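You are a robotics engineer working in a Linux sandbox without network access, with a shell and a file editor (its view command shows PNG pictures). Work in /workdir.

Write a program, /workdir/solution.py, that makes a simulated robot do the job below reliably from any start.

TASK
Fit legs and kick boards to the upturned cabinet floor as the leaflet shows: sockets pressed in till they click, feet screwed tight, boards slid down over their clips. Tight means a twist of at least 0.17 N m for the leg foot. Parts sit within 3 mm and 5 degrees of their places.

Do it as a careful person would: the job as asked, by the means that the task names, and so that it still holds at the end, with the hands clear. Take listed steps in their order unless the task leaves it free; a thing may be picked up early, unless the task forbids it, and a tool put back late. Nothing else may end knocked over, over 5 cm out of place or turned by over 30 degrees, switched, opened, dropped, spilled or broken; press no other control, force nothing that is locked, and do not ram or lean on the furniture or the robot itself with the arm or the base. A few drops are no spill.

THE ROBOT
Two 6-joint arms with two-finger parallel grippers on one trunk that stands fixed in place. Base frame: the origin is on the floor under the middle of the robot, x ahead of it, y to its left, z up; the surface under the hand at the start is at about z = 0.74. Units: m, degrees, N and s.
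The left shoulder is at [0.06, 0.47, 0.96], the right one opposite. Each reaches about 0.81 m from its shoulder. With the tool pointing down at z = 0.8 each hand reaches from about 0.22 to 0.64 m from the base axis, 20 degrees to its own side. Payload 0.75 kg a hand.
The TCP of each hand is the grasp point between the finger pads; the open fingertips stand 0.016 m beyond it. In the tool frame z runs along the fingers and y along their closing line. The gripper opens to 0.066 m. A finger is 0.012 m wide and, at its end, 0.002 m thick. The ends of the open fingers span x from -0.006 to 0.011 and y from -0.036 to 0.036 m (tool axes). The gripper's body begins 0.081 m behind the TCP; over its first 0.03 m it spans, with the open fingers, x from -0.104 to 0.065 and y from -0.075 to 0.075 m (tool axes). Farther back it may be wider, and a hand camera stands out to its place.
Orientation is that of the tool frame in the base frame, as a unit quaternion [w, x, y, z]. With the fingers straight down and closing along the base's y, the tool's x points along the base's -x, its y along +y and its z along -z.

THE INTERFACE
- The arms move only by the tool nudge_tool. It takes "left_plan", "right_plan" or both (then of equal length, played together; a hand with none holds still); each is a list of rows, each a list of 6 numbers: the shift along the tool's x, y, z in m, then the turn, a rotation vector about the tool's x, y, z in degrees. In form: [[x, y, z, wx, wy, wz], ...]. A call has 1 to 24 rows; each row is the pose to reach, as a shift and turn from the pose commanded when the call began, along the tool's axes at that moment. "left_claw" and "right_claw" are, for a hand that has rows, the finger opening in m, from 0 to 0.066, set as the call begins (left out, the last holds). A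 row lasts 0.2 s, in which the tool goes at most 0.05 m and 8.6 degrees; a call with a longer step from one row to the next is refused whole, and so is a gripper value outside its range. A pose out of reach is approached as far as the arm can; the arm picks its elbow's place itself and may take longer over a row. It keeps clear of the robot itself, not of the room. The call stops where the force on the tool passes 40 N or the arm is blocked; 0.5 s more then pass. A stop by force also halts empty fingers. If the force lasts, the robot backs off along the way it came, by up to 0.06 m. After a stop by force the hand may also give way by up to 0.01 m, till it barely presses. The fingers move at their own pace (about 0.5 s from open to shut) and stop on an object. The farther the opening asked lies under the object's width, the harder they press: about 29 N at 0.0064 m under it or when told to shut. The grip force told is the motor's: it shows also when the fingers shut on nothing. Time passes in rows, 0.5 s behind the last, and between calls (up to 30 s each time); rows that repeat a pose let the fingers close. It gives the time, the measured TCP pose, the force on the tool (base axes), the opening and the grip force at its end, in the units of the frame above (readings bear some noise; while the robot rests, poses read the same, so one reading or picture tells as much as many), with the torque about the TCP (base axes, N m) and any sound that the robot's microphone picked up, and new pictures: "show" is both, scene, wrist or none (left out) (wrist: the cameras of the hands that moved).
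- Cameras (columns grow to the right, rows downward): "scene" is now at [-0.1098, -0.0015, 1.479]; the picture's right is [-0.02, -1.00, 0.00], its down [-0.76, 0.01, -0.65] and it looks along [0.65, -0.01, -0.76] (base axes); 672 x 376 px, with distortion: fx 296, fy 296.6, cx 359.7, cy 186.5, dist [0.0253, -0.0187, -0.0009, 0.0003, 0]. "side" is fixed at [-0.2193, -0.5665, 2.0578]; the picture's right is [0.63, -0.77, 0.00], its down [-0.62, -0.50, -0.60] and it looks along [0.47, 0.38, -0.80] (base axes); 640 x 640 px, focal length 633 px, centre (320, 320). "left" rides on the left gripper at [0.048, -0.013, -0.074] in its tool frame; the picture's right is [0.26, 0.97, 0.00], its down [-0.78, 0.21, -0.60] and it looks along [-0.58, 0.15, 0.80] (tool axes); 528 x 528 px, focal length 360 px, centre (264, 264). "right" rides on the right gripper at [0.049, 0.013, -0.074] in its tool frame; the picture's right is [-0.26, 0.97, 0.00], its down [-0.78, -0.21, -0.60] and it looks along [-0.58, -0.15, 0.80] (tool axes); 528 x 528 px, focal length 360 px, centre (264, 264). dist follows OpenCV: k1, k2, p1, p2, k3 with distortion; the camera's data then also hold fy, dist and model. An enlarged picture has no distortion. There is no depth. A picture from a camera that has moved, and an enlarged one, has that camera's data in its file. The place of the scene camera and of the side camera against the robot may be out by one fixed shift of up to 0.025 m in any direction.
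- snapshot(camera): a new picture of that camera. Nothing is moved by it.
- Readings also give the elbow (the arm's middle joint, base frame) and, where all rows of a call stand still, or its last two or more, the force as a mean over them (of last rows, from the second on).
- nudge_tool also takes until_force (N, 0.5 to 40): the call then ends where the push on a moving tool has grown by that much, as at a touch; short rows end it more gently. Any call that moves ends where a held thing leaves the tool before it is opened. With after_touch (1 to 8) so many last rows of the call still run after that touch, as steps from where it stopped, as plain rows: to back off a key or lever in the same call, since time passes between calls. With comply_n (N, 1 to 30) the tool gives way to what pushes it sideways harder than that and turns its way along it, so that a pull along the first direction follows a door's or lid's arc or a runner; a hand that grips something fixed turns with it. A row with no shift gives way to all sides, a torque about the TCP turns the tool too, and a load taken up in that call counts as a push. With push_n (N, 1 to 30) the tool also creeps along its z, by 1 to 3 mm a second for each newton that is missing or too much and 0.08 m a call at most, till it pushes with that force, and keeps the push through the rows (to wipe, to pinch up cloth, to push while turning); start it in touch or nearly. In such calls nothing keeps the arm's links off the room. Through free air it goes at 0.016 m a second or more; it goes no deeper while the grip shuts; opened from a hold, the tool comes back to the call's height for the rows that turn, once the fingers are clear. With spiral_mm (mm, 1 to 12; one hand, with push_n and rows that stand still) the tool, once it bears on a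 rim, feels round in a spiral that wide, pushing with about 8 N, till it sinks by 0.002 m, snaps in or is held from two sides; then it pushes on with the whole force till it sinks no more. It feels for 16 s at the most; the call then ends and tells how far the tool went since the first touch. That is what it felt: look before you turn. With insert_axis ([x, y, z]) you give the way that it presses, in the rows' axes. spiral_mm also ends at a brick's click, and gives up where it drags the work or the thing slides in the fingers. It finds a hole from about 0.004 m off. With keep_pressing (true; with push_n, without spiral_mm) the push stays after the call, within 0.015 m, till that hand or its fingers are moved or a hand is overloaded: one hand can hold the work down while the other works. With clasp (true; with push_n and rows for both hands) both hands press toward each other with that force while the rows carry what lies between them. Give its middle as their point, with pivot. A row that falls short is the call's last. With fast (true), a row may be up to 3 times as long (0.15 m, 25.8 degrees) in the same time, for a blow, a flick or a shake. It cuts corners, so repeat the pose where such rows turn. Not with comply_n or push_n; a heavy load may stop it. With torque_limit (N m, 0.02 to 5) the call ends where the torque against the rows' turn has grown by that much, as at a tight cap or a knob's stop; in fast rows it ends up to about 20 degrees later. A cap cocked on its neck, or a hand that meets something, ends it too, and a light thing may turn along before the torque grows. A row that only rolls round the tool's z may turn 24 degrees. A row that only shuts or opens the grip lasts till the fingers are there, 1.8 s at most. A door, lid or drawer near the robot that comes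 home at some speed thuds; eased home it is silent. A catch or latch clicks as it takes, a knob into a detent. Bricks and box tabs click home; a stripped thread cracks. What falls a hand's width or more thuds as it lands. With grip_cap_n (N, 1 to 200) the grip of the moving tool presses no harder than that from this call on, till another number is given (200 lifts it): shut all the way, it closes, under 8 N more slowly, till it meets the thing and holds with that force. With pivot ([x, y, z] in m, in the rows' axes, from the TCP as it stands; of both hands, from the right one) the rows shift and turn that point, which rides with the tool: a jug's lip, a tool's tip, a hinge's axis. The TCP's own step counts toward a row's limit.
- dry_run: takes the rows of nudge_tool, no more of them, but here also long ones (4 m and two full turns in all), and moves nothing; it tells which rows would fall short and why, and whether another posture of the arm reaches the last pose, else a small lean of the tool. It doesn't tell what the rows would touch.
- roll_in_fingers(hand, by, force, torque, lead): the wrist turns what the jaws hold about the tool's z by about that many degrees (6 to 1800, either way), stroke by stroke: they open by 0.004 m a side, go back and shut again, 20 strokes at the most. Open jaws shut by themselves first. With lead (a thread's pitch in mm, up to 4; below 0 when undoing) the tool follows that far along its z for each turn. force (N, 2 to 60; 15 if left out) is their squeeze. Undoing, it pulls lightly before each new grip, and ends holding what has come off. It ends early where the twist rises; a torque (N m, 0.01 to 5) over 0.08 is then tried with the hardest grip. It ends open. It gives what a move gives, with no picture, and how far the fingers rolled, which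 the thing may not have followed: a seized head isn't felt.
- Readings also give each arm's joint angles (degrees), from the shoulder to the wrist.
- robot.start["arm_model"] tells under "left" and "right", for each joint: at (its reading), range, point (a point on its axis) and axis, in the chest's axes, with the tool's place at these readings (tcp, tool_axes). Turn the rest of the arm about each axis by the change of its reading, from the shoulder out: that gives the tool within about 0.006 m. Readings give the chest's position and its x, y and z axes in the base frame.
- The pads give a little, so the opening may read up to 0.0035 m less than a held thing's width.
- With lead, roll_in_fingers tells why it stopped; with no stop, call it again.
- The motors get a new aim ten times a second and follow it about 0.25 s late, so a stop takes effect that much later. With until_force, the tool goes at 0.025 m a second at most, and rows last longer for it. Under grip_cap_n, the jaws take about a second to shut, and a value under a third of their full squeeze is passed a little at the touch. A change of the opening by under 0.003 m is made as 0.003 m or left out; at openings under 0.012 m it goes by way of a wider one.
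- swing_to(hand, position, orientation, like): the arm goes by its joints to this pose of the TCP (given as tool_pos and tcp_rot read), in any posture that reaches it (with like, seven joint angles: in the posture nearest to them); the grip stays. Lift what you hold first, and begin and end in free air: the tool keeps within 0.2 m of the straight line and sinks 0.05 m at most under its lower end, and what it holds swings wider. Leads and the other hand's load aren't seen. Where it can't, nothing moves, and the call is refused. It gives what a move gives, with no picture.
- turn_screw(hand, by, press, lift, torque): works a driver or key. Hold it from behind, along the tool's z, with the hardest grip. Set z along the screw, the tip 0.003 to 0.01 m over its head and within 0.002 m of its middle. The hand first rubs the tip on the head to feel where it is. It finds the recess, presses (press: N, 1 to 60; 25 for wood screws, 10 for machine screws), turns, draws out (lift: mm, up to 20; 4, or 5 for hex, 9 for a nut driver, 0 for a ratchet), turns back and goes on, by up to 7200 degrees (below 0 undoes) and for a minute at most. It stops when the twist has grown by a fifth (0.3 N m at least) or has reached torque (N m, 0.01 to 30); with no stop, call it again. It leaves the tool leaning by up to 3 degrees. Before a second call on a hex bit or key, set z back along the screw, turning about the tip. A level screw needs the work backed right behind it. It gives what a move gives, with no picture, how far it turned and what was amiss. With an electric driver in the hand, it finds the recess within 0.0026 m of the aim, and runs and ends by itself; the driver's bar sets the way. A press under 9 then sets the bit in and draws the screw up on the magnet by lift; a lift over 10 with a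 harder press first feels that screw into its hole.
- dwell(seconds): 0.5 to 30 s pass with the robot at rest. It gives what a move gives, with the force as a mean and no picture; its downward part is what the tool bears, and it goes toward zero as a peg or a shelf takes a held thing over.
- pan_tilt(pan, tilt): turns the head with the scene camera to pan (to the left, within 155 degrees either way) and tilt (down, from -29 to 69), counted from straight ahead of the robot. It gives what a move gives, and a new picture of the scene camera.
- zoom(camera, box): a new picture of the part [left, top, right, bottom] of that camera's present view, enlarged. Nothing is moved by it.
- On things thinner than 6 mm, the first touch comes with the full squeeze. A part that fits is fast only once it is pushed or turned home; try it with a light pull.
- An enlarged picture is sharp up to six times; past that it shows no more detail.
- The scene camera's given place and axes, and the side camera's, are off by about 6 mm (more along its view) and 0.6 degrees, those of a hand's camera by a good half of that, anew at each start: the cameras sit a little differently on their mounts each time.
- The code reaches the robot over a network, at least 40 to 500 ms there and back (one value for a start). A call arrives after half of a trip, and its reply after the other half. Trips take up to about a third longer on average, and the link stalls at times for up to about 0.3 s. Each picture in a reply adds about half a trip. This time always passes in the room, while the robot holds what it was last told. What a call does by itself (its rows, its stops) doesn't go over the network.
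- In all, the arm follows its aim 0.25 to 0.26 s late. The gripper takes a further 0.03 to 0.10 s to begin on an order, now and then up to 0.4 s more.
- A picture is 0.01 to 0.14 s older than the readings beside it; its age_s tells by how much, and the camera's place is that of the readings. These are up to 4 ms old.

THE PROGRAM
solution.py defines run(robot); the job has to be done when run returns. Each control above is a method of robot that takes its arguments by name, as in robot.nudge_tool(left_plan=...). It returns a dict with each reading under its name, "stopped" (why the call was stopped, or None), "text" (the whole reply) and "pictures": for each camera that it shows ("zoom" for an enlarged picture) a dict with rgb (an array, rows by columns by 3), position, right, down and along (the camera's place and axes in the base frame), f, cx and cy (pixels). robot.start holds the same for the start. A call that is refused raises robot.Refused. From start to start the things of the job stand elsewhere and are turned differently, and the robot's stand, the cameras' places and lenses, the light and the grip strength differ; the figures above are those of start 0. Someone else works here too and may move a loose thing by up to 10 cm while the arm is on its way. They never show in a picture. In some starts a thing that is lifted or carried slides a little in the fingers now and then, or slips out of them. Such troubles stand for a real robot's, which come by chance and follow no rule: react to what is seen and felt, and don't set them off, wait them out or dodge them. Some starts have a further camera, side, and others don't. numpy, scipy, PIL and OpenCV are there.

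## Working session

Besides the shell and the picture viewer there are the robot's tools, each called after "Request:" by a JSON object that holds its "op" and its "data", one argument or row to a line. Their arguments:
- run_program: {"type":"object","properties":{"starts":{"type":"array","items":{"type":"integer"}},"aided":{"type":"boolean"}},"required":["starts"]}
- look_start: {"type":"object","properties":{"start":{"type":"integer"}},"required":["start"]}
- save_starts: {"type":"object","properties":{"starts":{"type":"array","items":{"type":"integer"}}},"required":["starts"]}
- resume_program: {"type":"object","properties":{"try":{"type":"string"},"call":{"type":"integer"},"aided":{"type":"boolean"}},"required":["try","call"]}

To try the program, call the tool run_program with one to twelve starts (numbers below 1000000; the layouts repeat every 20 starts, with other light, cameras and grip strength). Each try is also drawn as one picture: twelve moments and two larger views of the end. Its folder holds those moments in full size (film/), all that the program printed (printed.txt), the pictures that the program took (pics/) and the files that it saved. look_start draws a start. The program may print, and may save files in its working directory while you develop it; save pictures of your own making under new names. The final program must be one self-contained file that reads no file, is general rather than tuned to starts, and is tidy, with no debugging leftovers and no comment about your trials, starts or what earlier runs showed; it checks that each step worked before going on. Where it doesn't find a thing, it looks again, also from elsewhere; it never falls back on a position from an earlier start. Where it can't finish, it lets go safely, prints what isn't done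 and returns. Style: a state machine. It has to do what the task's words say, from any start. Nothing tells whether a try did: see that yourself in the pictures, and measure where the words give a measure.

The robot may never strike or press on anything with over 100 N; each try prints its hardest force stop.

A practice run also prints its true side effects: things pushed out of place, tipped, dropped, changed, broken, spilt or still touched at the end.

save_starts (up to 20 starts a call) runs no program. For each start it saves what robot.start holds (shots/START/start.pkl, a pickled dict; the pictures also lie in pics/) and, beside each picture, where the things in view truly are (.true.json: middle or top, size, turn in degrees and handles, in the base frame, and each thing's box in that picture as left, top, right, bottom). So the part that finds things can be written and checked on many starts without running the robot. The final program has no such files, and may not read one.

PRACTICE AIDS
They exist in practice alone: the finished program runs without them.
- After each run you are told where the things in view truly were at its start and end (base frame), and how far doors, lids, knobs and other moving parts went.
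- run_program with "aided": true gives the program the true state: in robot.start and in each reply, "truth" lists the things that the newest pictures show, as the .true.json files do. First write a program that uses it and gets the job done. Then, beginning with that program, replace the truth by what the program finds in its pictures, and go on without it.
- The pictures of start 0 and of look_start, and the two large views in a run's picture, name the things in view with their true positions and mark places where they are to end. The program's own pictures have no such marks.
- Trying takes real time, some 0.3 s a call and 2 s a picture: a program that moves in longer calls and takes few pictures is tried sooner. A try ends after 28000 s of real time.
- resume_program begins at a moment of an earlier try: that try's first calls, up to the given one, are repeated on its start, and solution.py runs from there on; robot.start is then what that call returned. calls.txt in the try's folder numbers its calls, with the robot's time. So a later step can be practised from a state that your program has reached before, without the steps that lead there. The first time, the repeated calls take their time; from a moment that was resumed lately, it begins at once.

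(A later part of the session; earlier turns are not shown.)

```bash
cd /workdir && cat src/p7_plan.py
```

```text
# ---------------------------------------------------------------- planning

PAD = np.array([2.5, 0.0, 8.0]) * MM
HOVER = 0.05
NEVER = 1e3
HOPELESS = 100.0
SKEWS = (-12, 12, -22, 22, -32, 32)
REGRIP = 4.0
SWEEP_STEP = 5
X, Y = np.eye(3)[:2]

# Where a kind can be pinched: point and width in millimetres, closing line, and extra cost.
# Only the pinches that cost less than 1 are good enough for fitting.
PINCHES = {
    SOCKETS: [((0, 0, 30.5), 40.6, Y, 0), ((11, 0, 32), 40.6, Y, 1.2), ((-11, 0, 32), 40.6, Y, 1.2), ((0, 0, 13.5), 53.4, Y, 2)],
    POSTS: [((0, 0, 58), 29.4, Y, 0), ((0, 0, 70), 29.4, Y, 0.5), ((0, 0, 40), 29.4, Y, 1), ((0, 0, 18), 29.4, Y, 1.2),
            ((6, 0, 73), 29.4, Y, 1.5), ((-6, 0, 73), 29.4, Y, 1.5)],
    CLIPS: [((0, 0, 10.5), 37.4, Y, 0), ((8, 0, 10.5), 53.3, X, 0.7), ((11, 0, 9), 37.4, Y, 1.2), ((-11, 0, 9), 37.4, Y, 1.2)],
    FEET: [((0, 0, 32), 48.2, Y, 0), ((0, 0, 12), 20, Y, 2)],
    TRIMS: [((3.3, 9.6, 85), 27.8, X, 0), ((9.6, 3.3, 85), 27.8, Y, 0), ((3.3, 9.6, 60), 27.8, X, 1), ((9.6, 3.3, 60), 27.8, Y, 1)],
    **{kind: [((0, -8, 70), 16, Y, 0), ((0, -8, 78), 16, Y, 0.4), ((-20, -8, 71), 16, Y, 0.3), ((20, -8, 71), 16, Y, 0.3),
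              ((0, -8, 20), 16, Y, 2)] + [((rail, y, z), 26.8, X, 3) for y in (7.5, 9) for z in (45, 60)]
       for kind, rail in zip(BOARDS, (-70, 57.5))}}

# Where the shut fingertips push a part down, in millimetres.
CROWNS = {SOCKETS: (17.7, 0, 40), POSTS: (12, 12, 80), CLIPS: (27, 0, 11), TRIMS: (-1.5, -1.5, 90)}
FINGERTIP = np.array([2.5, 0.0, 16.0]) * MM

# The trim goes on leaning, so that the tips of its inner walls are lowest.
TRIM_TIPS = np.array([13.9, 13.9, 0.0]) * MM
TRIM_LEAN = 20


def skin(corners, spacing):
    """Points spread over a convex solid's surface."""
    shares = np.random.default_rng(0).dirichlet([0.4] * 3, 300)
    points = np.concatenate([corners, *(shares @ corners[face] for face in ConvexHull(corners).simplices)])
    return points[np.unique(points // spacing, axis=0, return_index=True)[1]]


@functools.cache
def hand_skin(sign):
    """Points on a shut hand, and the way each moves as it opens."""
    parts = [(skin(corners, spacing * MM), side) for side in (-1, 1) for corners, spacing in zip(finger(side, 0), (6, 15))]
    parts += [(skin(corners, 19 * MM), 0) for corners in hand_body(sign)]
    return np.concatenate([points for points, _ in parts]), np.concatenate([np.full(len(points), side) for points, side in parts])


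def hand_points(sign, tools, openings):
    points, sides = hand_skin(sign)
    points = points + np.multiply.outer(np.multiply.outer(np.broadcast_to(openings, len(tools)), sides / 2), Y)
    return apply(tools, points)


def tilt_of(tools):
    return np.arccos(np.clip(-tools[..., 2, 2], -1, 1)) / DEG


def backed(tools, distance):
    """Tool poses drawn back, half upward and half along the fingers."""
    out = np.array(tools)
    out[..., :3, 3] += distance * unit(UP - tools[..., :3, 2])
    return out


def leaning(trim, inward, depth, lean=TRIM_LEAN):
    """A trim's pose, leant toward the legs about its tips; these are moved by millimetres across each board and down."""
    tips = TRIM_TIPS + np.array([inward, inward, -depth]) * MM
    return trim @ pose(tips) @ step_pose(np.r_[0, 0, 0, unit(Y - X) * lean * DEG]) @ pose(-TRIM_TIPS)


@functools.cache
def grips_of(kind):
    """The tool's poses in a part's frame, with the width and the cost of each grip."""
    both_ways = not any(np.allclose(twin, turn("z", 180)) for twin in kind.twins)
    rows = [(pose(np.array(point) * MM) @ turn("z", 90 * line[0] + flip) @ turn("y", angle) @ TOOL_DOWN @ pose(-PAD), width * MM, cost)
            for point, width, line, cost in PINCHES[kind] for flip in (0, 180)[:1 + both_ways]
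            for angle in np.r_[-70:71:5, 80:281:10]]
    tools, widths, costs = map(np.array, zip(*rows))
    gaps = np.array([kind.shape.distance(points) for points in hand_points(1, tools, widths + 2 * MM)])
    free = (gaps > np.where(hand_skin(1)[1], 0, 5 * MM)).all(1)
    return tools[free], widths[free], costs[free]


def vagueness(arm, kind, grip, width):
    """How far a part may lie off along its x in this grip, for all that the hand's camera shows of it."""
    trace = Trace(arm.view_from(grip, width), kind.shape, np.eye(4), MM)
    if len(trace.index) < 6:
        return np.inf
    rates = np.array([trace.misses(step_pose(1e-5 * step)) for step in np.eye(6)]) / 1e-5
    return np.sqrt(np.linalg.inv(rates @ rates.T + np.eye(6))[0, 0])


def opening_for(width):
    return np.minimum(width + 14 * MM, OPEN)


def strain(arm, tools):
    """How awkward these tool poses are for an arm."""
    joints, wrist_ahead = arm.solve(tools) / DEG, tools[..., 0, 3] - HAND_LENGTH * tools[..., 0, 2]
    near_limits = np.stack([(joints[..., 1] - 58) / 7, (40 - joints[..., 2]) / 13, (joints[..., 2] - 140) / 10,
                            (abs(joints[..., 3]) - 100) / 50, (24 - joints[..., 4]) / 10, (joints[..., 4] - 108) / 10,
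                            (abs(joints[..., 5]) - 145) / 20, (0.18 - wrist_ahead) / 0.03])
    cost = (np.maximum(near_limits, 0) ** 2).sum(0) + (tilt_of(tools) / 45) ** 2 + (joints[..., 5] / 250) ** 2
    return np.nan_to_num(cost, nan=NEVER)


def clearance(world, points, ignore=(), mates=(), most=20 * MM):
    """For each set of points (sets, points, 3), its least distance from the bench and the things on it."""
    gaps = np.minimum(points[..., 2].min(1) - BENCH_Z + 5 * MM, most)
    things = [(thing, thing.corners) for thing in world.things if thing not in ignore]
    for tall in (False, True):
        group = [(thing, corners) for thing, corners in things if (thing.kind is CARDS) == tall]
        owners, which = np.nonzero(points[..., 2] < max([corners[:, 2].max() for _, corners in group], default=0) + most)
        low = points[owners, which]
        for thing, corners in group:
            near = np.flatnonzero(abs(low[:, 1] - thing.middle[1]) < np.ptp(corners[:, 1]) / 2 + 2 * most)
            near = near[((low[near] > corners.min(0) - most) & (low[near] < corners.max(0) + most)).all(1)]
            np.minimum.at(gaps, owners[near], thing.distance(low[near]) + 6 * MM * (thing in mates))
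    return gaps


def arm_clearance(world, arm, tools, openings, ignore=(), mates=(), most=20 * MM):
    """The same for a hand and its forearm."""
    gaps = []
    for k in range(0, len(tools), 1000):
        some = tools[k:k + 1000]
        links = chain(arm.shoulder, np.nan_to_num(arm.solve(some)))[1]
        forearm = links[:, 3:4] + (links[:, 2:3] - links[:, 3:4]) * np.linspace(0, 0.7, 12)[:, None] - 0.04 * UP
        hand = hand_points(arm.sign, some, np.broadcast_to(openings, len(tools))[k:k + 1000])
        hand[:, hand_skin(arm.sign)[1] == 0, 2] -= 5 * MM
        gaps.append(clearance(world, np.concatenate([hand, forearm], 1), ignore, mates, most))
    return np.concatenate(gaps or [[]])


def reach_costs(world, arm, stations, openings, ignore=(), mates=()):
    """The cost of working at the first of these tool poses and passing through the others."""
    costs = strain(arm, stations[0])
    openings = np.broadcast_to(openings, costs.shape)
    for tools in stations[1:]:
        fine = costs < NEVER
        costs[fine] = np.maximum(costs[fine], strain(arm, tools[fine]))
    gaps = np.full(len(costs), 20 * MM)
    for tools in stations:
        fine = (costs < NEVER) & (gaps > 2 * MM)
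        gaps[fine] = np.minimum(gaps[fine], arm_clearance(world, arm, tools[fine], openings[fine], ignore, mates))
    return np.where(gaps > 2 * MM, costs + (np.maximum(11 * MM - gaps, 0) / (4.5 * MM)) ** 2, NEVER)


def around(point, tilts, angles, tip):
    """Tool poses that bring a point of the tool to a point, leaning and turned by these angles."""
    return np.array([pose(point) @ turn("z", angle) @ turn("y", tilt) @ TOOL_DOWN @ pose(-tip) for tilt in tilts for angle in angles])


def wheel_of(frame):
    return apply(frame, 32 * MM * UP[None])[0]


def free_turn(world, arm, tools, foot):
    """For each pose in a sequence, through how many of the next ones the open hand can go on."""
    fine = reach_costs(world, arm, [tools, raised(tools, -foot.seat.short)], OPEN, [foot]) - (tilt_of(tools) / 45) ** 2 < 2.2
    fine[1:] &= abs(np.diff(np.nan_to_num(arm.solve(tools)), axis=0)).max(1) < 25 * DEG
    stops = np.r_[np.flatnonzero(~fine), len(tools)]
    return stops[np.searchsorted(stops, np.arange(len(tools)))] - np.arange(len(tools))


def best_sweep(world, arms, foot):
    """The arm with the longest clockwise sweep about a foot's wheel, and the sweep's poses about the origin."""
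    wheel, options = pose(wheel_of(world.home(foot.seat)) + foot.seat.short * UP), []
    for arm, tilt in itertools.product(arms, range(-60, 61, 5)):
        tools = around((0, 0, 0), [tilt], np.arange(360, -360, -SWEEP_STEP), PAD - 3 * MM * UP)
        runs = free_turn(world, arm, wheel @ tools, foot)
        options.append((runs.max() * (1 - abs(tilt) / 150), arm, tools[runs.argmax():][:runs.max()]))
    _, arm, sweep = max(options, key=lambda option: option[0])
    if len(sweep) < 4:
        raise Trouble("no hand can turn the foot")
    return arm, sweep


def best_push(world, arms, thing):
    """The arm and the tool's pose that best set the shut fingertips on top of a part."""
    crown = apply(thing.frame, np.array([CROWNS[thing.kind]]) * MM)[0]
    tools = around(crown, range(-60, 61, 10), range(0, 360, 15), FINGERTIP)
    stations = [tools, raised(tools, world.home(thing.seat)[2, 3] - thing.frame[2, 3]), raised(tools, 0.03)]
    mates = [other for other in world.things if other.seat]
    costs = np.array([reach_costs(world, arm, stations, 0, [thing], mates) for arm in arms])
    if costs.min() >= NEVER:
        raise Trouble(f"no hand can push the {thing.kind.name} down")
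    which, where = np.unravel_index(costs.argmin(), costs.shape)
    return arms[which], tools[where]


def best_lookout(world, arms, thing):
    """The arm and the posture that best hold the open hand's camera over a thing."""
    tools = around(np.r_[thing.middle[:2], thing.corners[:, 2].max() + 0.03], range(-50, 51, 10), range(0, 360, 30), FINGERTIP)
    costs = np.array([reach_costs(world, arm, [tools], OPEN) for arm in arms])
    which, where = np.unravel_index(costs.argmin(), costs.shape)
    return arms[which], arms[which].solve(tools[where])


@dataclass
class Pick:
    """A way to take a thing up: the tool's pose in the thing's frame before the fingers shut, and after."""
    cost: float
    thing: Thing
    arm: Arm
    approach: np.ndarray
    grip: np.ndarray
    index: int
    width: float
    opening: float


class Routes:
    """The cheapest ways to bring parts of one kind to a seat, if need be by setting them down in between."""

    def __init__(self, world, arms, seat):
        self.world, self.arms, self.seat, self.kind = world, arms, seat, seat.kind
        self.grips, self.widths, self.extra = grips_of(self.kind)
        self.twins = np.array(self.kind.twins)
        self.spots = self.onward = None

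    def values(self):
        """For each arm and grip, the cost of the rest of the way."""
        values, exact = np.full((len(self.arms), len(self.grips)), NEVER), self.extra < 1
        for row, arm in zip(values, self.arms):
            row[exact] = self.fitting_costs(arm, self.grips[exact], self.widths[exact], self.world.loose(self.kind)).min(0)
        return values

    def fitting_costs(self, arm, grips, widths, ignore):
        """For each twin of the seat and each grip, the cost of fitting the part."""
        world, home = self.world, self.world.home(self.seat)
        tools = (home @ self.twins[:, None] @ grips).reshape(-1, 4, 4)
        low = raised(tools, self.seat.short)
        stations = [low, raised(tools, self.seat.depth + 0.015), raised(low, 0.015), raised(low, 0.035)]
        if self.kind is TRIMS:
            stations.append(leaning(raised(home, self.seat.depth), 6, -12) @ inverse(home) @ tools)
        mates = [thing for thing in world.touching(Thing(self.kind, home)) if thing.seat] + [world.panel]
        costs = reach_costs(world, arm, stations, np.tile(widths + 8 * MM, len(self.twins)), ignore, mates)
        costs = 1.5 * costs + world.mishaps(arm, low)
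        for k in np.flatnonzero(costs < NEVER) if self.kind in BOARDS else ():
            costs[k] += min(vagueness(arm, self.kind, grips[k], widths[k]) / (0.6 * MM), 3) ** 2
        return np.where(tilt_of(tools) < 68, costs, NEVER).reshape(len(self.twins), -1)

    def table_costs(self, arm, frames, grips, openings, ignore, mates=(), thorough=True):
        """For parts that rest in these poses, the cost of each twin of each grip."""
        tools = frames[:, None, None] @ self.twins[:, None] @ grips
        costs, steep = np.full(tools.shape[:3], NEVER), tilt_of(tools) < 76
        tools, openings = tools[steep], np.broadcast_to(openings, steep.shape)[steep]
        stations = [tools] + [backed(tools, 0.3 * HOVER), backed(tools, HOVER), raised(tools, 0.03)] * thorough
        costs[steep] = reach_costs(self.world, arm, stations, openings, ignore, [self.world.panel, *mates])
        costs[steep] += self.world.mishaps(arm, tools)
        return costs

    def free_spots(self, rests, ignore, use_floor, count=36):
        """Poses in which a part can be set down with room around it."""
        world = self.world
        ticks = [np.arange(low + 0.03, high - 0.03, 0.012) for low, high in world.bench.T]
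        places = np.stack(np.meshgrid(*ticks, [BENCH_Z]), -1).reshape(-1, 3)
        places = places[world.panel.covers(places, -0.028) & use_floor | ~world.panel.covers(places, 0.03)]
        places += UP * world.support(self.kind, places)[:, None]
        room = np.minimum.reduce([thing.distance(places + 0.01 * UP) for thing in world.things[1:] if thing not in ignore])
        merit = np.minimum(room, 0.08) - 0.2 * np.linalg.norm(places[:, :2] - (0.32, 0), axis=1)
        merit[(room < 0.032) | (places[:, 0] > 0.62)] = -np.inf
        spots = []
        while count and merit.max() > -np.inf:
            place, count = places[merit.argmax()], count - 1
            merit[np.linalg.norm(places - place, axis=1) < 0.05] = -np.inf
            spots += [pose(place) @ turn("z", angle) @ rest for rest in rests
                      for angle in np.arange(0, self.kind.span(rest) - 8, 15)]
        spots = np.reshape(spots, (-1, 4, 4))
        points = apply(spots, self.kind.skin)
        sound = ((points[..., :2] > world.bench[0]) & (points[..., :2] < world.bench[1])).all((1, 2))
        sound &= world.panel.covers(points).all(1) | ~world.panel.covers(points, 8 * MM).any(1)
        points[..., 2] += 0.015
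        return spots[sound & (clearance(world, points, (*ignore, world.panel)) > 0.014)]

    def add_detours(self, things, use_floor=True):
        """Work out, backward from the seat, what it costs to go on from each free spot."""
        rests = self.kind.rests[:1] if self.kind.upright(things[0].frame) else self.kind.rests
        ignore = things if len(things) == 1 else ()
        self.spots = self.free_spots(rests, ignore, use_floor)
        usual = np.flatnonzero((self.extra < 1) | (len(rests) > 1))
        costs = np.array([self.table_costs(arm, self.spots, self.grips[usual], opening_for(self.widths[usual]), ignore,
                                           thorough=False).min(1) for arm in self.arms]) + self.extra[usual]
        for _ in range(3):
            self.onward = np.minimum(REGRIP + (0.5 * costs + self.values[:, None, usual]).min((0, 2)), NEVER / 5)
            self.values[:, usual] = np.minimum(self.values[:, usual], (0.5 * costs + self.onward[:, None]).min(1, initial=NEVER))

    def set_down(self, arm, grip, width, thing):
        """The cost of going on by way of a free spot, and the part's pose there."""
        if self.spots is None:
            self.add_detours([thing])
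        costs = self.table_costs(arm, self.spots, grip[None], min(width + 10 * MM, OPEN), [thing])[..., 0]
        costs = 0.5 * costs + self.onward[:, None]
        if not costs.size or costs.min() > NEVER / 2:
            return NEVER, None
        spot, twin = np.unravel_index(costs.argmin(), costs.shape)
        return costs.min(), self.spots[spot] @ self.twins[twin]

    def picks(self, things, skews=(0,)):
        """The ways to take these things up; a skewed grip lets the part turn in the closing fingers."""
        for thing, skew, arm in itertools.product(things, skews, self.arms):
            frame = spun(thing.frame, thing.middle, turn("z", skew))
            widths = self.widths * (1 + 0.7 * abs(np.sin(skew * DEG)))
            mates = [other for other in self.world.touching(thing) if other.seat]
            for openings, tight in ((opening_for(widths), 0), (np.minimum(widths + 8 * MM, OPEN), 1)):
                costs = self.table_costs(arm, frame[None], self.grips, openings, [thing], mates)[0]
                for k in np.flatnonzero((costs.min(0) < NEVER) & (openings - widths > 6 * MM)):
                    grip = self.twins[costs[:, k].argmin()] @ self.grips[k]
                    cost = costs[:, k].min() + self.extra[k] + tight + (skew / 13) ** 2
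                    yield Pick(cost, thing, arm, inverse(thing.frame) @ frame @ grip, grip, k, self.widths[k], openings[k])

    def ease(self, thing):
        return min((pick.cost for pick in self.picks([thing])), default=NEVER)

    def best_pick(self, things):
        """The first move of the cheapest way for any of these things, with the whole way's cost."""
        picks = list(self.picks(things))
        ways = [(pick.cost + self.values[self.arms.index(pick.arm), pick.index], pick) for pick in picks]
        cost, best = min(ways, key=lambda way: way[0], default=(NEVER, None))
        for upright in (True, False):
            group = [thing for thing in things if self.kind.upright(thing.frame) == upright]
            if group and cost > (REGRIP + 3 if upright or len(group) == len(things) else HOPELESS):
                self.add_detours(group)
                cost, best = self.best_detour([pick for pick in picks if pick.thing in group], cost, best)
                if cost > 2 * REGRIP + 3:
                    cost, best = self.best_detour(self.picks(group, SKEWS), cost, best)
        return cost, best

    def best_detour(self, picks, cost=NEVER, best=None):
        """The cheapest of these picks by way of a free spot, if it beats the best so far."""
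        for pick in sorted(picks, key=lambda pick: pick.cost)[:60]:
            if pick.cost + self.onward.min(initial=NEVER) < cost:
                whole = pick.cost + self.set_down(pick.arm, pick.grip, pick.width, pick.thing)[0]
                if whole < cost:
                    cost, best = whole, pick
        return cost, best
```

```bash
cd /workdir && sed -n 1,290p src/p8_skills.py
```

```text
# ---------------------------------------------------------------- skills

ROOM = 30 * MM
PITCH = 3 * MM
TIGHT_TWIST = 0.33
FINE_BLURS = 1.5, 1.0, 0.5, 0.3, 0.2
STAGGER = 13 * MM
SLACKEST = 1.2, 0.3
SNAP_FORCES = 12, 18, 24, 29, 34


class Hand(Arm):
    """An arm at work among the things on the bench.

    Fine moves steer the load, whose pose in the tool is the hold, or else the bare tool.
    The nose is the point of it that matters most.
    """

    def __init__(self, robot, side):
        super().__init__(robot, side)
        self.world = self.load = self.width = None
        self.hold, self.nose = np.eye(4), PAD
        self.bias, self.parked = np.zeros(6), False

    # Moving about

    def room(self, path):
        """The clearance of the hand and its load in each of these postures."""
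        tools = self.tool_at(path)
        gaps = arm_clearance(self.world, self, tools, self.opening, [self.load], most=ROOM)
        if self.load:
            points = apply(tools @ self.hold, self.load.kind.skin)
            gaps = np.minimum(gaps, clearance(self.world, points, [self.load], most=ROOM))
        return gaps

    def crowding(self, path):
        if np.isnan(path).any():
            return np.inf
        gaps = self.room(path)
        return np.mean((1 - gaps / ROOM) ** 4) + 10 * (gaps < 3 * MM).sum()

    def ascent(self, joints, height):
        """The freest way up from a posture."""
        tool = self.tool_at(joints)
        rises = np.linspace(0, 1, 7)[:, None] * (height - tool[2, 3])
        if rises[-1] < 5 * MM:
            return joints[None]
        inward = (self.shoulder - tool[:3, 3]) * [1, 1, 0]
        ways = [self.solve(np.array([pose(rise * (UP + lean * unit(inward))) @ tool for rise in rises]), SLACK)
                for lean in (0, 0.3, 0.7, 1.2)]
        ways.append(joints - rises / np.linalg.norm(inward) * [0, 1, 0, 0, 0, 0])
        return ways[np.argmin([self.crowding(way) + 0.01 * k for k, way in enumerate(ways)])]

    def travel(self, goal, claw=None):
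        """Go to a posture over the top of everything."""
        if np.isnan(goal).any():
            raise Trouble(f"the {self.side} arm cannot reach that far")
        options, self.parked = [], False
        for height in (0.88, 0.93, 0.99, 1.06):
            up, down = self.ascent(self.joints, height), self.ascent(goal, height)
            tucked = [np.r_[way[-1, 0], self.rest[1:3], 0, self.rest[4], way[-1, 5]] for way in (up, down)]
            for via in ([], tucked[1:], tucked):
                corners = np.array([up[-1], *via, down[-1]])
                crowding = self.crowding(np.linspace(corners[:-1], corners[1:], 14).reshape(-1, 6)) * len(corners)
                options.append((crowding + 0.002 * len(options), [*up[1:], *np.repeat(corners, 2, 0), *down[-2::-1]]))
                if crowding < 0.002:
                    break
            if min(option[0] for option in options) < 0.02:
                break
        self.follow(min(options, key=lambda option: option[0])[1], claw)

    def lift(self, height=0.04):
        """Go straight up as far as the arm reaches, and with a load till that is out of what it stands in."""
        if self.load:
            self.load.frame = self.frame
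            tops = [thing.corners[:, 2].max() for thing in self.world.touching(self.load) if thing.kind is not CARDS]
            height = max(height, max(tops, default=0) + 0.012 - self.load.corners[:, 2].min())
        path = self.solve(np.array([raised(self.tool, rise) for rise in np.arange(6 * MM, height + 3 * MM, 6 * MM)]), SLACK)
        self.follow([self.joints, *itertools.takewhile(lambda joints: np.isfinite(joints[0]), path)])

    def park(self):
        if not self.parked:
            self.travel(self.rest)
            self.swing(self.rest)
            self.parked = True

    def grasp(self, claw):
        self.send([self.aim] * 4, claw)

    # Fine moves

    @property
    def frame(self):
        return self.tool @ self.hold

    def postures(self, frames):
        joints = self.solve(np.asarray(frames) @ inverse(self.hold), SLACK)
        if np.isnan(joints).any():
            raise Trouble(f"the {self.side} arm cannot reach that far")
        return joints

    def stroke(self, frame, distances, way=-1, force=0.0, along=UP):
        """Aims that lead through these distances from a pose, going away (1) or toward it (-1)."""
        joints = self.postures([pose(distance * along) @ frame for distance in (*distances, distances[-1] + 5 * MM)])
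        rates = joints[-1] - joints[-2]
        self.sense = way * np.sign(rates) * (abs(rates) > 0.075 * DEG)
        return [one + self.lead(one, self.sense) + self.bias + self.yield_to(one, -force * along, self.tip(frame))
                for one in joints[:-1]]

    def glide(self, frames):
        """Aims that lead smoothly through these poses."""
        joints = self.postures(frames)
        senses = np.clip(np.gradient(joints, axis=0) / (0.6 * DEG), -1, 1)
        return [one + self.lead(one, sense) + self.bias for one, sense in zip(joints, senses)]

    def tip(self, frame):
        return apply(frame, self.nose[None])[0]

    def offset(self, frame):
        """How far the nose lies and is turned from where this pose would have it."""
        return np.r_[self.tip(self.frame) - self.tip(frame), pose_step(self.frame @ inverse(frame))[3:]]

    def sunk(self, frame):
        return -self.offset(frame)[2]

    def astray(self, frame, by=4 * MM):
        return np.linalg.norm(self.offset(frame)[:2]) > by

    def under(self, frame):
        """This pose, moved level to where the nose now is."""
        return pose(self.offset(frame)[:3] * [1, 1, 0]) @ frame

    def learn(self, frame, gain):
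        errors = np.nan_to_num(self.solve(frame @ inverse(self.hold), SLACK) - self.joints)
        self.bias = np.clip(self.bias + gain * errors, -2 * DEG, 2 * DEG)

    def learn_line(self, frame, gain):
        """Learn from the nose's level offset and turn alone."""
        offset = self.offset(frame)
        self.learn(pose(-offset[:3] * [1, 1, 0]) @ spun(self.frame, self.tip(self.frame), turn("z", -offset[5] / DEG)), gain)

    def line_up(self, frame, distance, within, tries, along=UP):
        """Dip toward a pose again and again, learning where to aim, till the nose stops on its line."""
        goal = pose(distance * along) @ frame
        for _ in range(tries):
            self.send(self.stroke(goal, [8 * MM] * 2, 1, along=along)
                      + self.stroke(goal, np.array([7, 5.5, 4, 2.5, 1, 0, 0, 0]) * MM, along=along))
            offset, first = self.offset(goal), not self.bias.any()
            lever = self.load.kind.shape.high[0] if self.load else 0.02
            aligned = np.linalg.norm([*np.cross(offset[:3], along), offset[:3] @ along / 3, offset[5] * lever]) < within
            self.learn(goal, 0.9 if first else 0.3 if aligned else 0.5)
            if aligned:
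                break

    # Taking and leaving

    def sight(self, thing):
        """Measure a resting thing from close by, trying the poses in which it looks alike from afar."""
        kind, shape, world = thing.kind, thing.kind.shape, self.world
        view, others = self.look(thing.corners, 20 * MM), screens(world.things, thing)
        guesses = [thing.frame]
        if kind in (CLIPS, TRIMS, POSTS):
            quarters = kind is not POSTS and kind.upright(thing.frame)
            guesses += turned(shape, thing.frame, (90, 180, 270) if quarters else (180,) * (not kind.upright(thing.frame)))
        if kind in (FEET, *BOARDS) and kind.upright(thing.frame) and not world.on_floor(thing):
            guesses.append(raised(thing.frame, 2 * BENCH_Z + POCKET - 2 * thing.corners[:, 2].min()))
        step = 1.5 * MM / np.linalg.norm((thing.corners - thing.middle)[:, :2], axis=1).max() / DEG
        found = [locate(shape, view, turned(shape, guess, np.arange(-4, 5) * step), disc(15 * MM, 1.2 * MM), LEVEL, others, 2)
                 for guess in guesses]
        leaning = [fit_leaning(shape, frame, view, others) for frame, share in found if share > 0.2]
        frame, share = max(found + [(frame, share - 0.07) for frame, share in leaning], key=lambda one: one[1])
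        if share < 0.36:
            world.things.remove(thing)
            world.phantoms.append(thing)
            raise Trouble(f"a {kind.name} is not where it was")
        if kind is FEET:
            frame = frame @ turn("z", -pose_step(inverse(thing.frame) @ frame)[5] / DEG)
        thing.frame = frame

    def approach(self, pick):
        """Hover over a thing and measure it; whether it lies as the pick supposes."""
        before = pick.thing.frame
        self.travel(self.solve(backed(before @ pick.approach, HOVER)), pick.opening)
        self.sight(pick.thing)
        return (np.array(gap(before, pick.thing.frame)) < (6 * MM, 6 * DEG)).all()

    def take(self, pick):
        """Close on a thing from the hover above it."""
        goal = pick.thing.frame @ pick.approach
        self.bias, back = np.zeros(6), unit(UP - goal[:3, 2])
        self.line_up(goal, 22 * MM, 2.5 * MM, 3, back)
        self.send(self.stroke(goal, np.array([17, 12, 8, 5, 3, 1.5, 0, 0, 0]) * MM, along=back))
        if np.linalg.norm(self.offset(goal)[:3] * [1, 1, 0.7]) > 2.2 * MM:
            self.learn(goal, 0.6)
            self.line_up(goal, 0, 2.2 * MM, 2, back)
        self.grasp(0)
        if abs(self.opening + 0.6 * MM - pick.width) > 3 * MM:
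            self.grasp(pick.opening)
            raise Trouble(f"the fingers did not close on the {pick.thing.kind.name}")
        self.load, self.width, self.nose = pick.thing, pick.width, np.zeros(3)
        self.load.seat, self.load.fast = None, False
        self.hold = step_pose(pose_step(inverse(self.tool) @ goal) * [1, 0, 1, 0, 1, 0]) @ inverse(pick.grip)

    def unload(self):
        thing, self.load.frame = self.load, self.frame
        self.load, self.hold, self.nose = None, np.eye(4), PAD
        return thing

    def check_load(self):
        if self.load and self.opening < self.width - 6 * MM:
            lost = self.unload()
            self.world.things.remove(lost)
            raise Trouble(f"a {lost.kind.name} slipped out of the fingers")

    def measure_load(self):
        """Find how the load lies in the fingers, between which it may slide and swivel."""
        self.check_load()
        shape, tool, frame = self.load.kind.shape, self.tool, self.frame
        view, pad = self.look(apply(frame, shape.corners)), apply(tool, PAD[None])[0]
        tool, frame = self.tool, self.frame
        shifts = disc(12 * MM, 1.2 * MM)[:, [0, 2, 1]] @ tool[:3, :3].T
        merit, found, share = -np.inf, frame, 0.0
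        for angles in (range(-9, 10, 3), [*range(-36, -9, 3), *range(12, 37, 3)]):
            for angle in angles if share < 0.55 else ():
                guess = spun(frame, pad, step_pose(np.r_[0, 0, 0, tool[:3, 1] * angle * DEG]))
                fit = locate(shape, view, [guess], shifts, FREE, tries=2, blurs=FINE_BLURS)
                moved = pose_step(pose(-PAD) @ inverse(tool) @ fit[0] @ inverse(self.hold) @ pose(PAD))
                doubt = abs(moved) @ [4, 15, 3, 0.3, 0.15, 0.3 * (self.load.kind is not FEET)]
                if fit[1] - doubt > merit:
                    merit, (found, share) = fit[1] - doubt, fit
        if share < 0.33:
            raise Trouble(f"the {self.load.kind.name} was not made out in the fingers")
        self.hold, self.load.frame = inverse(tool) @ found, found

    def feel_load(self):
        """Check the load after a touch; a long one swivels easily and is measured again."""
        if self.load.kind in (*BOARDS, TRIMS):
            self.measure_load()
        self.check_load()

    def let_go(self):
        """Open the fingers and draw them up from the load."""
        self.unload()
        self.grasp(self.width + 10 * MM)
        self.lift(0.035)

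    def set_down(self, frame):
        """Stand the load on a free spot."""
        thing, self.nose = self.load, np.zeros(3)
        self.travel(self.postures(raised(frame, 0.03)))
        self.check_load()
        with contextlib.suppress(Trouble):
            self.measure_load()
        self.bias = np.zeros(6)
        self.line_up(frame, 5 * MM, 2.5 * MM, 2)
        self.send(self.stroke(frame, np.array([3.5, 2, 0.5, -1, -2.5, -2.5]) * MM))
        self.let_go()
        thing.frame, thing.score = frame, 0.6

    def abandon(self):
        """Lower the load onto whatever is under it, and let go."""
        height = apply(self.frame, self.load.kind.shape.corners)[:, 2].min() - BENCH_Z
        with contextlib.suppress(Trouble):
            self.send(self.stroke(self.frame, -np.linspace(0, height, 20)), until_force=6)
        self.let_go()

    def withdraw(self):
        """Get clear of whatever the hand is at; a load that does not come up with it is let go."""
        with contextlib.suppress(Trouble):
            self.check_load()
        if not self.load:
            self.send([self.aim] * 4, self.opening + 8 * MM, grip_cap_n=200)
            return self.lift()
        try:
            self.lift()
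        except Trouble:
            self.let_go()

    # Fitting

    def viewpoint(self, entry, guide, mouth):
        """A posture near the entry in which the hand's camera sees most of a guide's mouth past the load."""
        if self.load.kind in BOARDS:
            moves = np.array(list(itertools.product(range(-100, 101, 25), (-20, -40, -60, -90, 30), (16, 30, 75)))) * MM
            moves = moves @ entry[:3, :3].T
        else:
            moves = np.array(list(itertools.product(*[(0, -20, 20, -45, 45)] * 2, (16, 30)))) * MM
        tools = np.array([pose(move) @ entry for move in moves]) @ inverse(self.hold)
        joints = self.solve(tools)
        room = self.room(np.nan_to_num(joints))
```

```bash
cd /workdir && sed -n 291,570p src/p8_skills.py
```

```text
        merits = -4 * np.linalg.norm(moves, axis=1) - 5 * (room < 3 * MM) - np.maximum(0.6 - room / (20 * MM), 0)
        merits[np.isnan(joints[:, 0])] = -np.inf
        for k in np.flatnonzero(merits > merits.max() - 1):
            view = self.view_from(tools[k], self.opening)
            points = apply(guide.frame, guide.kind.shape.outline(apply(inverse(guide.frame), view.eye[None])[0])[1])
            points = points[np.linalg.norm(points - mouth, axis=1) < (0.025 if guide.kind is CLIPS else 0.045)]
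            others = [(self.load.kind.shape, tools[k] @ self.hold, MM)]
            others += screens(self.world.all(FEET, POSTS), guide) * (guide.kind is CLIPS)
            merits[k] += view.clear(points, others).sum() / max(1, len(points))
        return joints[merits.argmax()]

    def measure_guide(self, guide, mouth):
        """How a guide is moved from where it should stand; a hidden clip is taken to be where its post holds it."""
        view = self.look(mouth + CORNERS * 0.035 - 0.01 * UP)
        shape, others = guide.kind.shape, screens(self.world.things, guide)
        frames = turned(shape, guide.frame, (-3, 0, 3) if guide.kind is CLIPS else (0,))
        frame, share = locate(shape, view, frames, disc(5 * MM, 1.2 * MM), FREE if guide.kind is POSTS else UPRIGHT,
                              others, blurs=FINE_BLURS[1:])
        if share < 0.25 and guide.kind is not CLIPS:
            raise Trouble(f"the {guide.kind.name} was not made out past the {self.load.kind.name}")
        return np.eye(4) if share < 0.25 else frame @ inverse(guide.frame)

    def survey_seat(self, seat):
        """Measure the load and its guides; give the load's pose at the entry that suits them best, and their mouths."""
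        start = raised(self.world.home(seat), seat.depth)
        rates, errors, mouths = [], [], []
        for guide in self.world.guides(seat):
            mouth = self.world.mouth(seat, guide)
            self.travel(self.viewpoint(start, guide, mouth))
            self.measure_load()
            moved = self.measure_guide(guide, mouth)
            mouths.append((mouth, apply(moved, mouth[None])[0]))
            firm = guide.frame[None, :2, 1] if guide.kind in BOARDS else np.eye(2)
            rates += [*firm @ np.c_[np.eye(2), np.cross(UP, mouth - start[:3, 3])[:2]], [0, 0, 0.02]]
            errors += [*firm @ (mouths[-1][1] - mouth)[:2], 0.02 * heading(moved)]
        if not mouths:
            raise Trouble(f"there is nothing to hold the {seat.kind.name}")
        x, y, angle = np.linalg.lstsq(rates, errors)[0]
        rise = np.mean([seen[2] - planned[2] for planned, seen in mouths])
        entry = shift(x, y, rise) @ spun(start, start[:3, 3], turn("z", angle / DEG))
        return entry, [(apply(inverse(start), planned[None])[0] * [1, 1, 0], seen) for planned, seen in mouths]

    def peck(self, entry):
        """Dip the nose into its guide, and aim better where it lands beside it; whether it went in."""
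        self.send(self.stroke(entry, [8 * MM] * 2, 1) + self.stroke(entry, np.arange(7, -5, -1.5) * MM)
                  + self.stroke(entry, [-5.5 * MM] * 3, force=1.0))
        self.feel_load()
        if 1.5 * MM < self.sunk(entry) <= 4.5 * MM and not self.astray(entry):
            self.send(self.stroke(self.under(entry), np.array([-1.5, -3, -4, -4, -4]) * MM - self.sunk(entry), force=3.0))
            self.feel_load()
        if self.sunk(entry) > 4.5 * MM and not self.astray(entry):
            return True
        self.learn_line(entry, 0.5)
        return False

    def probe(self, entry, reach):
        """Peck at an entry, and then round about it; give the pose at which the nose went in, or None."""
        spokes = [shift()] * 3 + [shift(reach * np.cos(angle), reach * np.sin(angle)) for angle in np.arange(5) * 0.8 * np.pi]
        return next((spoke @ entry for spoke in spokes if self.peck(spoke @ entry)), None)

    def thread_rails(self, seat, entry, mouths, reach):
        """Bring a board in from the side and its rails over their clips in turn; give its pose at the second, or None."""
        options = []
        for (early, first), (late, second) in (mouths, mouths[::-1]):
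            roll = max(STAGGER - (first[2] - second[2]), 0) / (early[0] - late[0]) / DEG
            rolled = entry @ turn("y", roll)
            cost = strain(self, raised(rolled, 0.02) @ inverse(self.hold)) + (roll / 2) ** 2
            options.append((cost, rolled, ((early, first), (late, second))))
        _, rolled, order = min(options, key=lambda option: option[0])
        for number, (self.nose, mouth) in enumerate(order):
            stage = pose(mouth - self.tip(rolled)) @ rolled
            if number == 0:
                self.send(self.stroke(stage @ seat.aside(6, 20), [12 * MM] * 3))
                self.line_up(stage @ seat.aside(3, 6), 3 * MM, 2.5 * MM, 3)
                self.line_up(stage, 3 * MM, 1.5 * MM, 3)
            found = self.probe(stage, reach)
            if found is None:
                return None
        return pose(self.tip(found) - self.tip(entry)) @ entry

    def touch_boards(self, entry):
        """Set the leaning trim's tips on the boards; give the entry at the height that is felt."""
        rim = leaning(entry, -4.5, 0)
        self.line_up(rim, 5 * MM, 2 * MM, 3)
        self.send(self.stroke(rim, np.r_[3.5:-6:-1.5, -5.5, -5.5] * MM))
        self.feel_load()
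        entry = raised(entry, -self.sunk(rim))
        self.send(self.stroke(rim, np.array([0, 4, 8, 8]) * MM, 1))
        return entry

    def spread_boards(self, entry, pull):
        """Draw the boards' tops apart with the leaning trim's inner walls; whether it then sinks between them."""
        start, end, upright_bias = leaning(entry, 6, 2.3), leaning(entry, -pull, 4), self.bias
        ramp = self.tip(start) - self.tip(end)
        self.line_up(raised(end, 12 * MM), 6 * MM, 1.2 * MM, 4, unit(ramp))
        self.send(self.stroke(start, np.array([12, 12, 8, 5, 2.5, 1]) * MM)
                  + self.stroke(end, np.r_[1:0:11j, 0, 0] * np.linalg.norm(ramp), along=unit(ramp)))
        self.bias = upright_bias
        self.send(self.stroke(end, np.array([0, -1.5, -3, -4, -4, -4]) * MM, force=1.5))
        return self.sunk(end) > 2 * MM

    def hook_trim(self, entry, pull):
        """Bring the trim over the boards' ends leaning, and right it on the way down; give its entry, or None."""
        self.nose = TRIM_TIPS
        self.send(self.glide([leaning(entry, -4.5, -14, lean) for lean in np.linspace(0, TRIM_LEAN, 5)]))
        for _ in range(3):
            entry = self.touch_boards(entry)
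            if self.spread_boards(entry, pull):
                frames = [leaning(entry, -pull + (pull - 3) * share, 8 + 3 * share + 6 * share ** 3, TRIM_LEAN * (1 - share))
                          for share in np.linspace(0, 1, 13)]
                self.send(self.glide(frames) + self.stroke(frames[-1], np.array([-1, -2, -2]) * MM))
                self.feel_load()
                return leaning(entry, -1, 0, 0) if self.sunk(entry) > 10 * MM else None
            self.send(self.stroke(leaning(entry, -pull, 0), np.array([-2, 2, 8, 8]) * MM, 1))
            self.feel_load()
        return None

    def enter(self, seat):
        """Bring the load into its guides, searching wider each time; give its pose at their mouths."""
        self.bias = np.zeros(6)
        for reach, pull in ((0.7 * MM, 4.5), (1.3 * MM, 5.5), (1.9 * MM, 6.5)):
            entry, mouths = self.survey_seat(seat)
            if seat.kind in BOARDS:
                found = self.thread_rails(seat, entry, mouths, reach)
            elif seat.kind is TRIMS:
                found = self.hook_trim(entry, pull)
            else:
                self.line_up(entry, 3 * MM, 1.5 * MM, 3)
                found = self.probe(entry, reach)
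            if found is not None:
                return found
            self.send(self.stroke(entry, np.linspace(-self.sunk(entry), 10 * MM, 6), 1)
                      + self.stroke(entry @ seat.aside(6, 20), [10 * MM] * 2, 1))
        raise Trouble(f"the {seat.kind.name} would not go in")

    def slide(self, entry, depth, steered=False):
        """Go down along a guide, pushing harder only where it sticks; whether the depth was reached.

        If steered, the hand holds to the line within the guide's play.
        """
        step = (12 if steered else 20) * MM
        while self.sunk(entry) < depth - 2.5 * MM:
            before = self.sunk(entry)
            self.learn_line(entry, 0.4 * steered)
            for force in (0, 4, 9):
                heights = -np.linspace(self.sunk(entry), min(before + step, depth), 7)
                self.send(self.stroke(entry, np.r_[heights, heights[-1]], force=force))
                if self.astray(entry, 6 * MM):
                    raise Trouble("the hand was pushed off its line")
                if self.sunk(entry) > min(before + 0.4 * step, depth - 2.5 * MM):
                    break
            else:
                return False
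        return True

    def clicked(self):
        return "snap" in self.heard or "click" in self.heard

    def press(self, entry, depth, forces):
        """Press home, harder and harder till there is a click; give the depth that was reached."""
        line = self.under(entry)
        with contextlib.suppress(Trouble):
            for force in itertools.takewhile(lambda _: not self.clicked(), forces):
                self.send(self.stroke(line, [-depth] * 3, force=force))
        reached = self.sunk(entry)
        self.send(self.stroke(self.frame, [0] * 2))
        return reached

    def fit(self, seat, twin):
        """Set the load into a seat, turned by one of its symmetries."""
        self.heard, self.hold = "", self.hold @ inverse(twin)
        self.lower(seat, self.enter(seat) @ seat.aside(*SLACKEST))

    def reseat(self, pick):
        """Lift a board a little on its clips, and set it down where it leaves room for the trim."""
        board, seat = pick.thing, pick.thing.seat
        move = inverse(board.frame) @ self.world.home(seat) @ seat.aside(*SLACKEST)
        board.shifts += 1
        self.approach(pick)
        goal = board.frame @ move
        self.take(pick)
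        self.send(self.stroke(self.under(goal), np.linspace(3 * MM, 16 * MM, 6), 1))
        self.lower(seat, goal)

    def lower(self, seat, entry):
        """Take the load down its guides along the line of this pose, and leave it in its seat."""
        entry = raised(entry, max(-self.sunk(entry), 0))
        depth, short = entry[2, 3] - self.world.berth(seat)[2, 3], 0.0
        if seat.kind is SOCKETS:
            self.press(entry, depth, SNAP_FORCES)
            if not self.clicked():
                raise Trouble("the socket did not click")
        else:
            steered = seat.kind in (*BOARDS, TRIMS)
            if not self.slide(entry, depth, steered):
                self.measure_load()
                ledge = self.sunk(entry)
                if ledge < depth - 6 * MM and self.probe(raised(entry, -ledge), 0.8 * MM) is not None:
                    self.slide(entry, depth, steered)
            short = depth - (self.sunk(entry) if seat.kind is TRIMS else self.press(entry, depth, (3,)))
            if short > (40 if seat.kind is TRIMS else 3.5) * MM:
                raise Trouble(f"the {seat.kind.name} stuck on its way down")
        self.check_load()
        thing = self.load
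        thing.seat, thing.fast = seat, seat.kind is SOCKETS
        try:
            self.let_go()
        finally:
            thing.frame = raised(self.world.berth(seat), short * (seat.kind is TRIMS))

    # Making fast

    def gauge(self, thing, least=0.3):
        """Measure how far above its seat a thing stands; NaN if it does not show there."""
        shape, home = thing.kind.shape, self.world.home(thing.seat)
        view, others = self.look(np.r_[thing.corners, apply(home, shape.corners)], 12 * MM), screens(self.world.things, thing)
        heights = np.arange(-2 * MM, max(thing.frame[2, 3] - home[2, 3], thing.seat.short) + 8 * MM, 1.2 * MM)
        shifts = (disc(2.5 * MM, 1.2 * MM)[:, None] + np.outer(heights, UP)).reshape(-1, 3)
        frame, share = locate(shape, view, [home], shifts, UPRIGHT, others, 4, slack=(3 * MM, 3 * DEG))
        offset = frame[:3, 3] - home[:3, 3]
        if share < least or np.linalg.norm(offset[:2]) > 4 * MM:
            return np.nan
        thing.frame = raised(home, max(offset[2], 0))
        return offset[2]

    def tamp(self, thing, tool):
        """Push a thing down with the shut fingertips, and feel and see that it is home."""
        depth = thing.frame[2, 3] - self.world.home(thing.seat)[2, 3]
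        self.travel(self.postures(raised(tool, 0.03)), 0)
        self.bias, self.heard = np.zeros(6), ""
        self.line_up(tool, 6 * MM, 2 * MM, 2)
        self.slide(tool, depth)
        felt = abs(self.press(tool, depth, SNAP_FORCES if thing.kind is SOCKETS else (5, 10)) - depth) < 3.5 * MM
        self.lift()
        self.grasp(OPEN)
        rise = self.gauge(thing)
        if not (felt if np.isnan(rise) else rise < 2 * MM):
            raise Trouble(f"the {thing.kind.name} is not home")

    def turn_wheel(self, tools, squeeze):
        """Pinch a wheel so lightly that it can slip, turn it, and come back open; give the twist at the end."""
        stride = 2 if tilt_of(tools[0]) < 11 and len(tools) > 12 else 1
        aims, twist = self.glide(tools)[::stride], 0.0
        with contextlib.suppress(Trouble):
            self.send(aims[:1] * 6 + aims + aims[-1:] * 2, 0, grip_cap_n=squeeze, fast=stride > 1)
            twist = self.moment[2]
        reached = abs(self.postures(tools) - self.joints).sum(1).argmin()
        back = self.glide(tools[::-1])[len(tools) - 1 - reached::2 * stride] + self.glide(tools[[0, 0]])
        self.send([self.aim] * 3 + back, OPEN, grip_cap_n=200, fast=True)
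        self.learn(tools[0], 0.3)
        return twist

    def screw(self, foot, sweep):
        """Wind a foot down with a light pinch, and tighten it with a firm one."""
        home, swept = pose(wheel_of(self.world.home(foot.seat))), SWEEP_STEP * np.arange(len(sweep))
        hovers = raised(pose(wheel_of(foot.frame)) @ sweep, 0.03)
        first = (strain(self, hovers) + swept / 360).argmin()
        self.travel(self.postures(hovers[first]), OPEN)
        self.bias, lowest, idle, squeeze = np.zeros(6), np.inf, 0, 12
        while idle < 900 + 2 * swept[-1]:
            rise = self.gauge(foot)
            if np.isnan(rise):
                raise Trouble("the foot was not made out on its post")
            tools = raised(home @ sweep, np.maximum(rise - swept / 360 * PITCH, 0))
            if lowest == np.inf:
                descent = self.stroke(tools[first], np.array([20, 12, 6, 3, 0, 0]) * MM)
                self.send(descent + self.glide(tools[[*range(first, 0, -1), 0, 0]]))
            lowest, idle = (rise, 0) if rise < lowest - 0.7 * MM else (lowest, idle + max(swept[-1], 120))
            twist = max(self.turn_wheel(tools[:7], squeeze) for _ in range(2)) if rise < 1.2 * MM or idle > 350 else 0
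            if twist > TIGHT_TWIST and rise < 2.5 * MM:
                return self.lift()
            if twist > TIGHT_TWIST / 2:
                squeeze, idle = min(squeeze + 2, 24), idle - swept[-1] / 2
            else:
                self.turn_wheel(tools, 7 if idle > 350 else 4)
        raise Trouble("the foot would not screw down")
```

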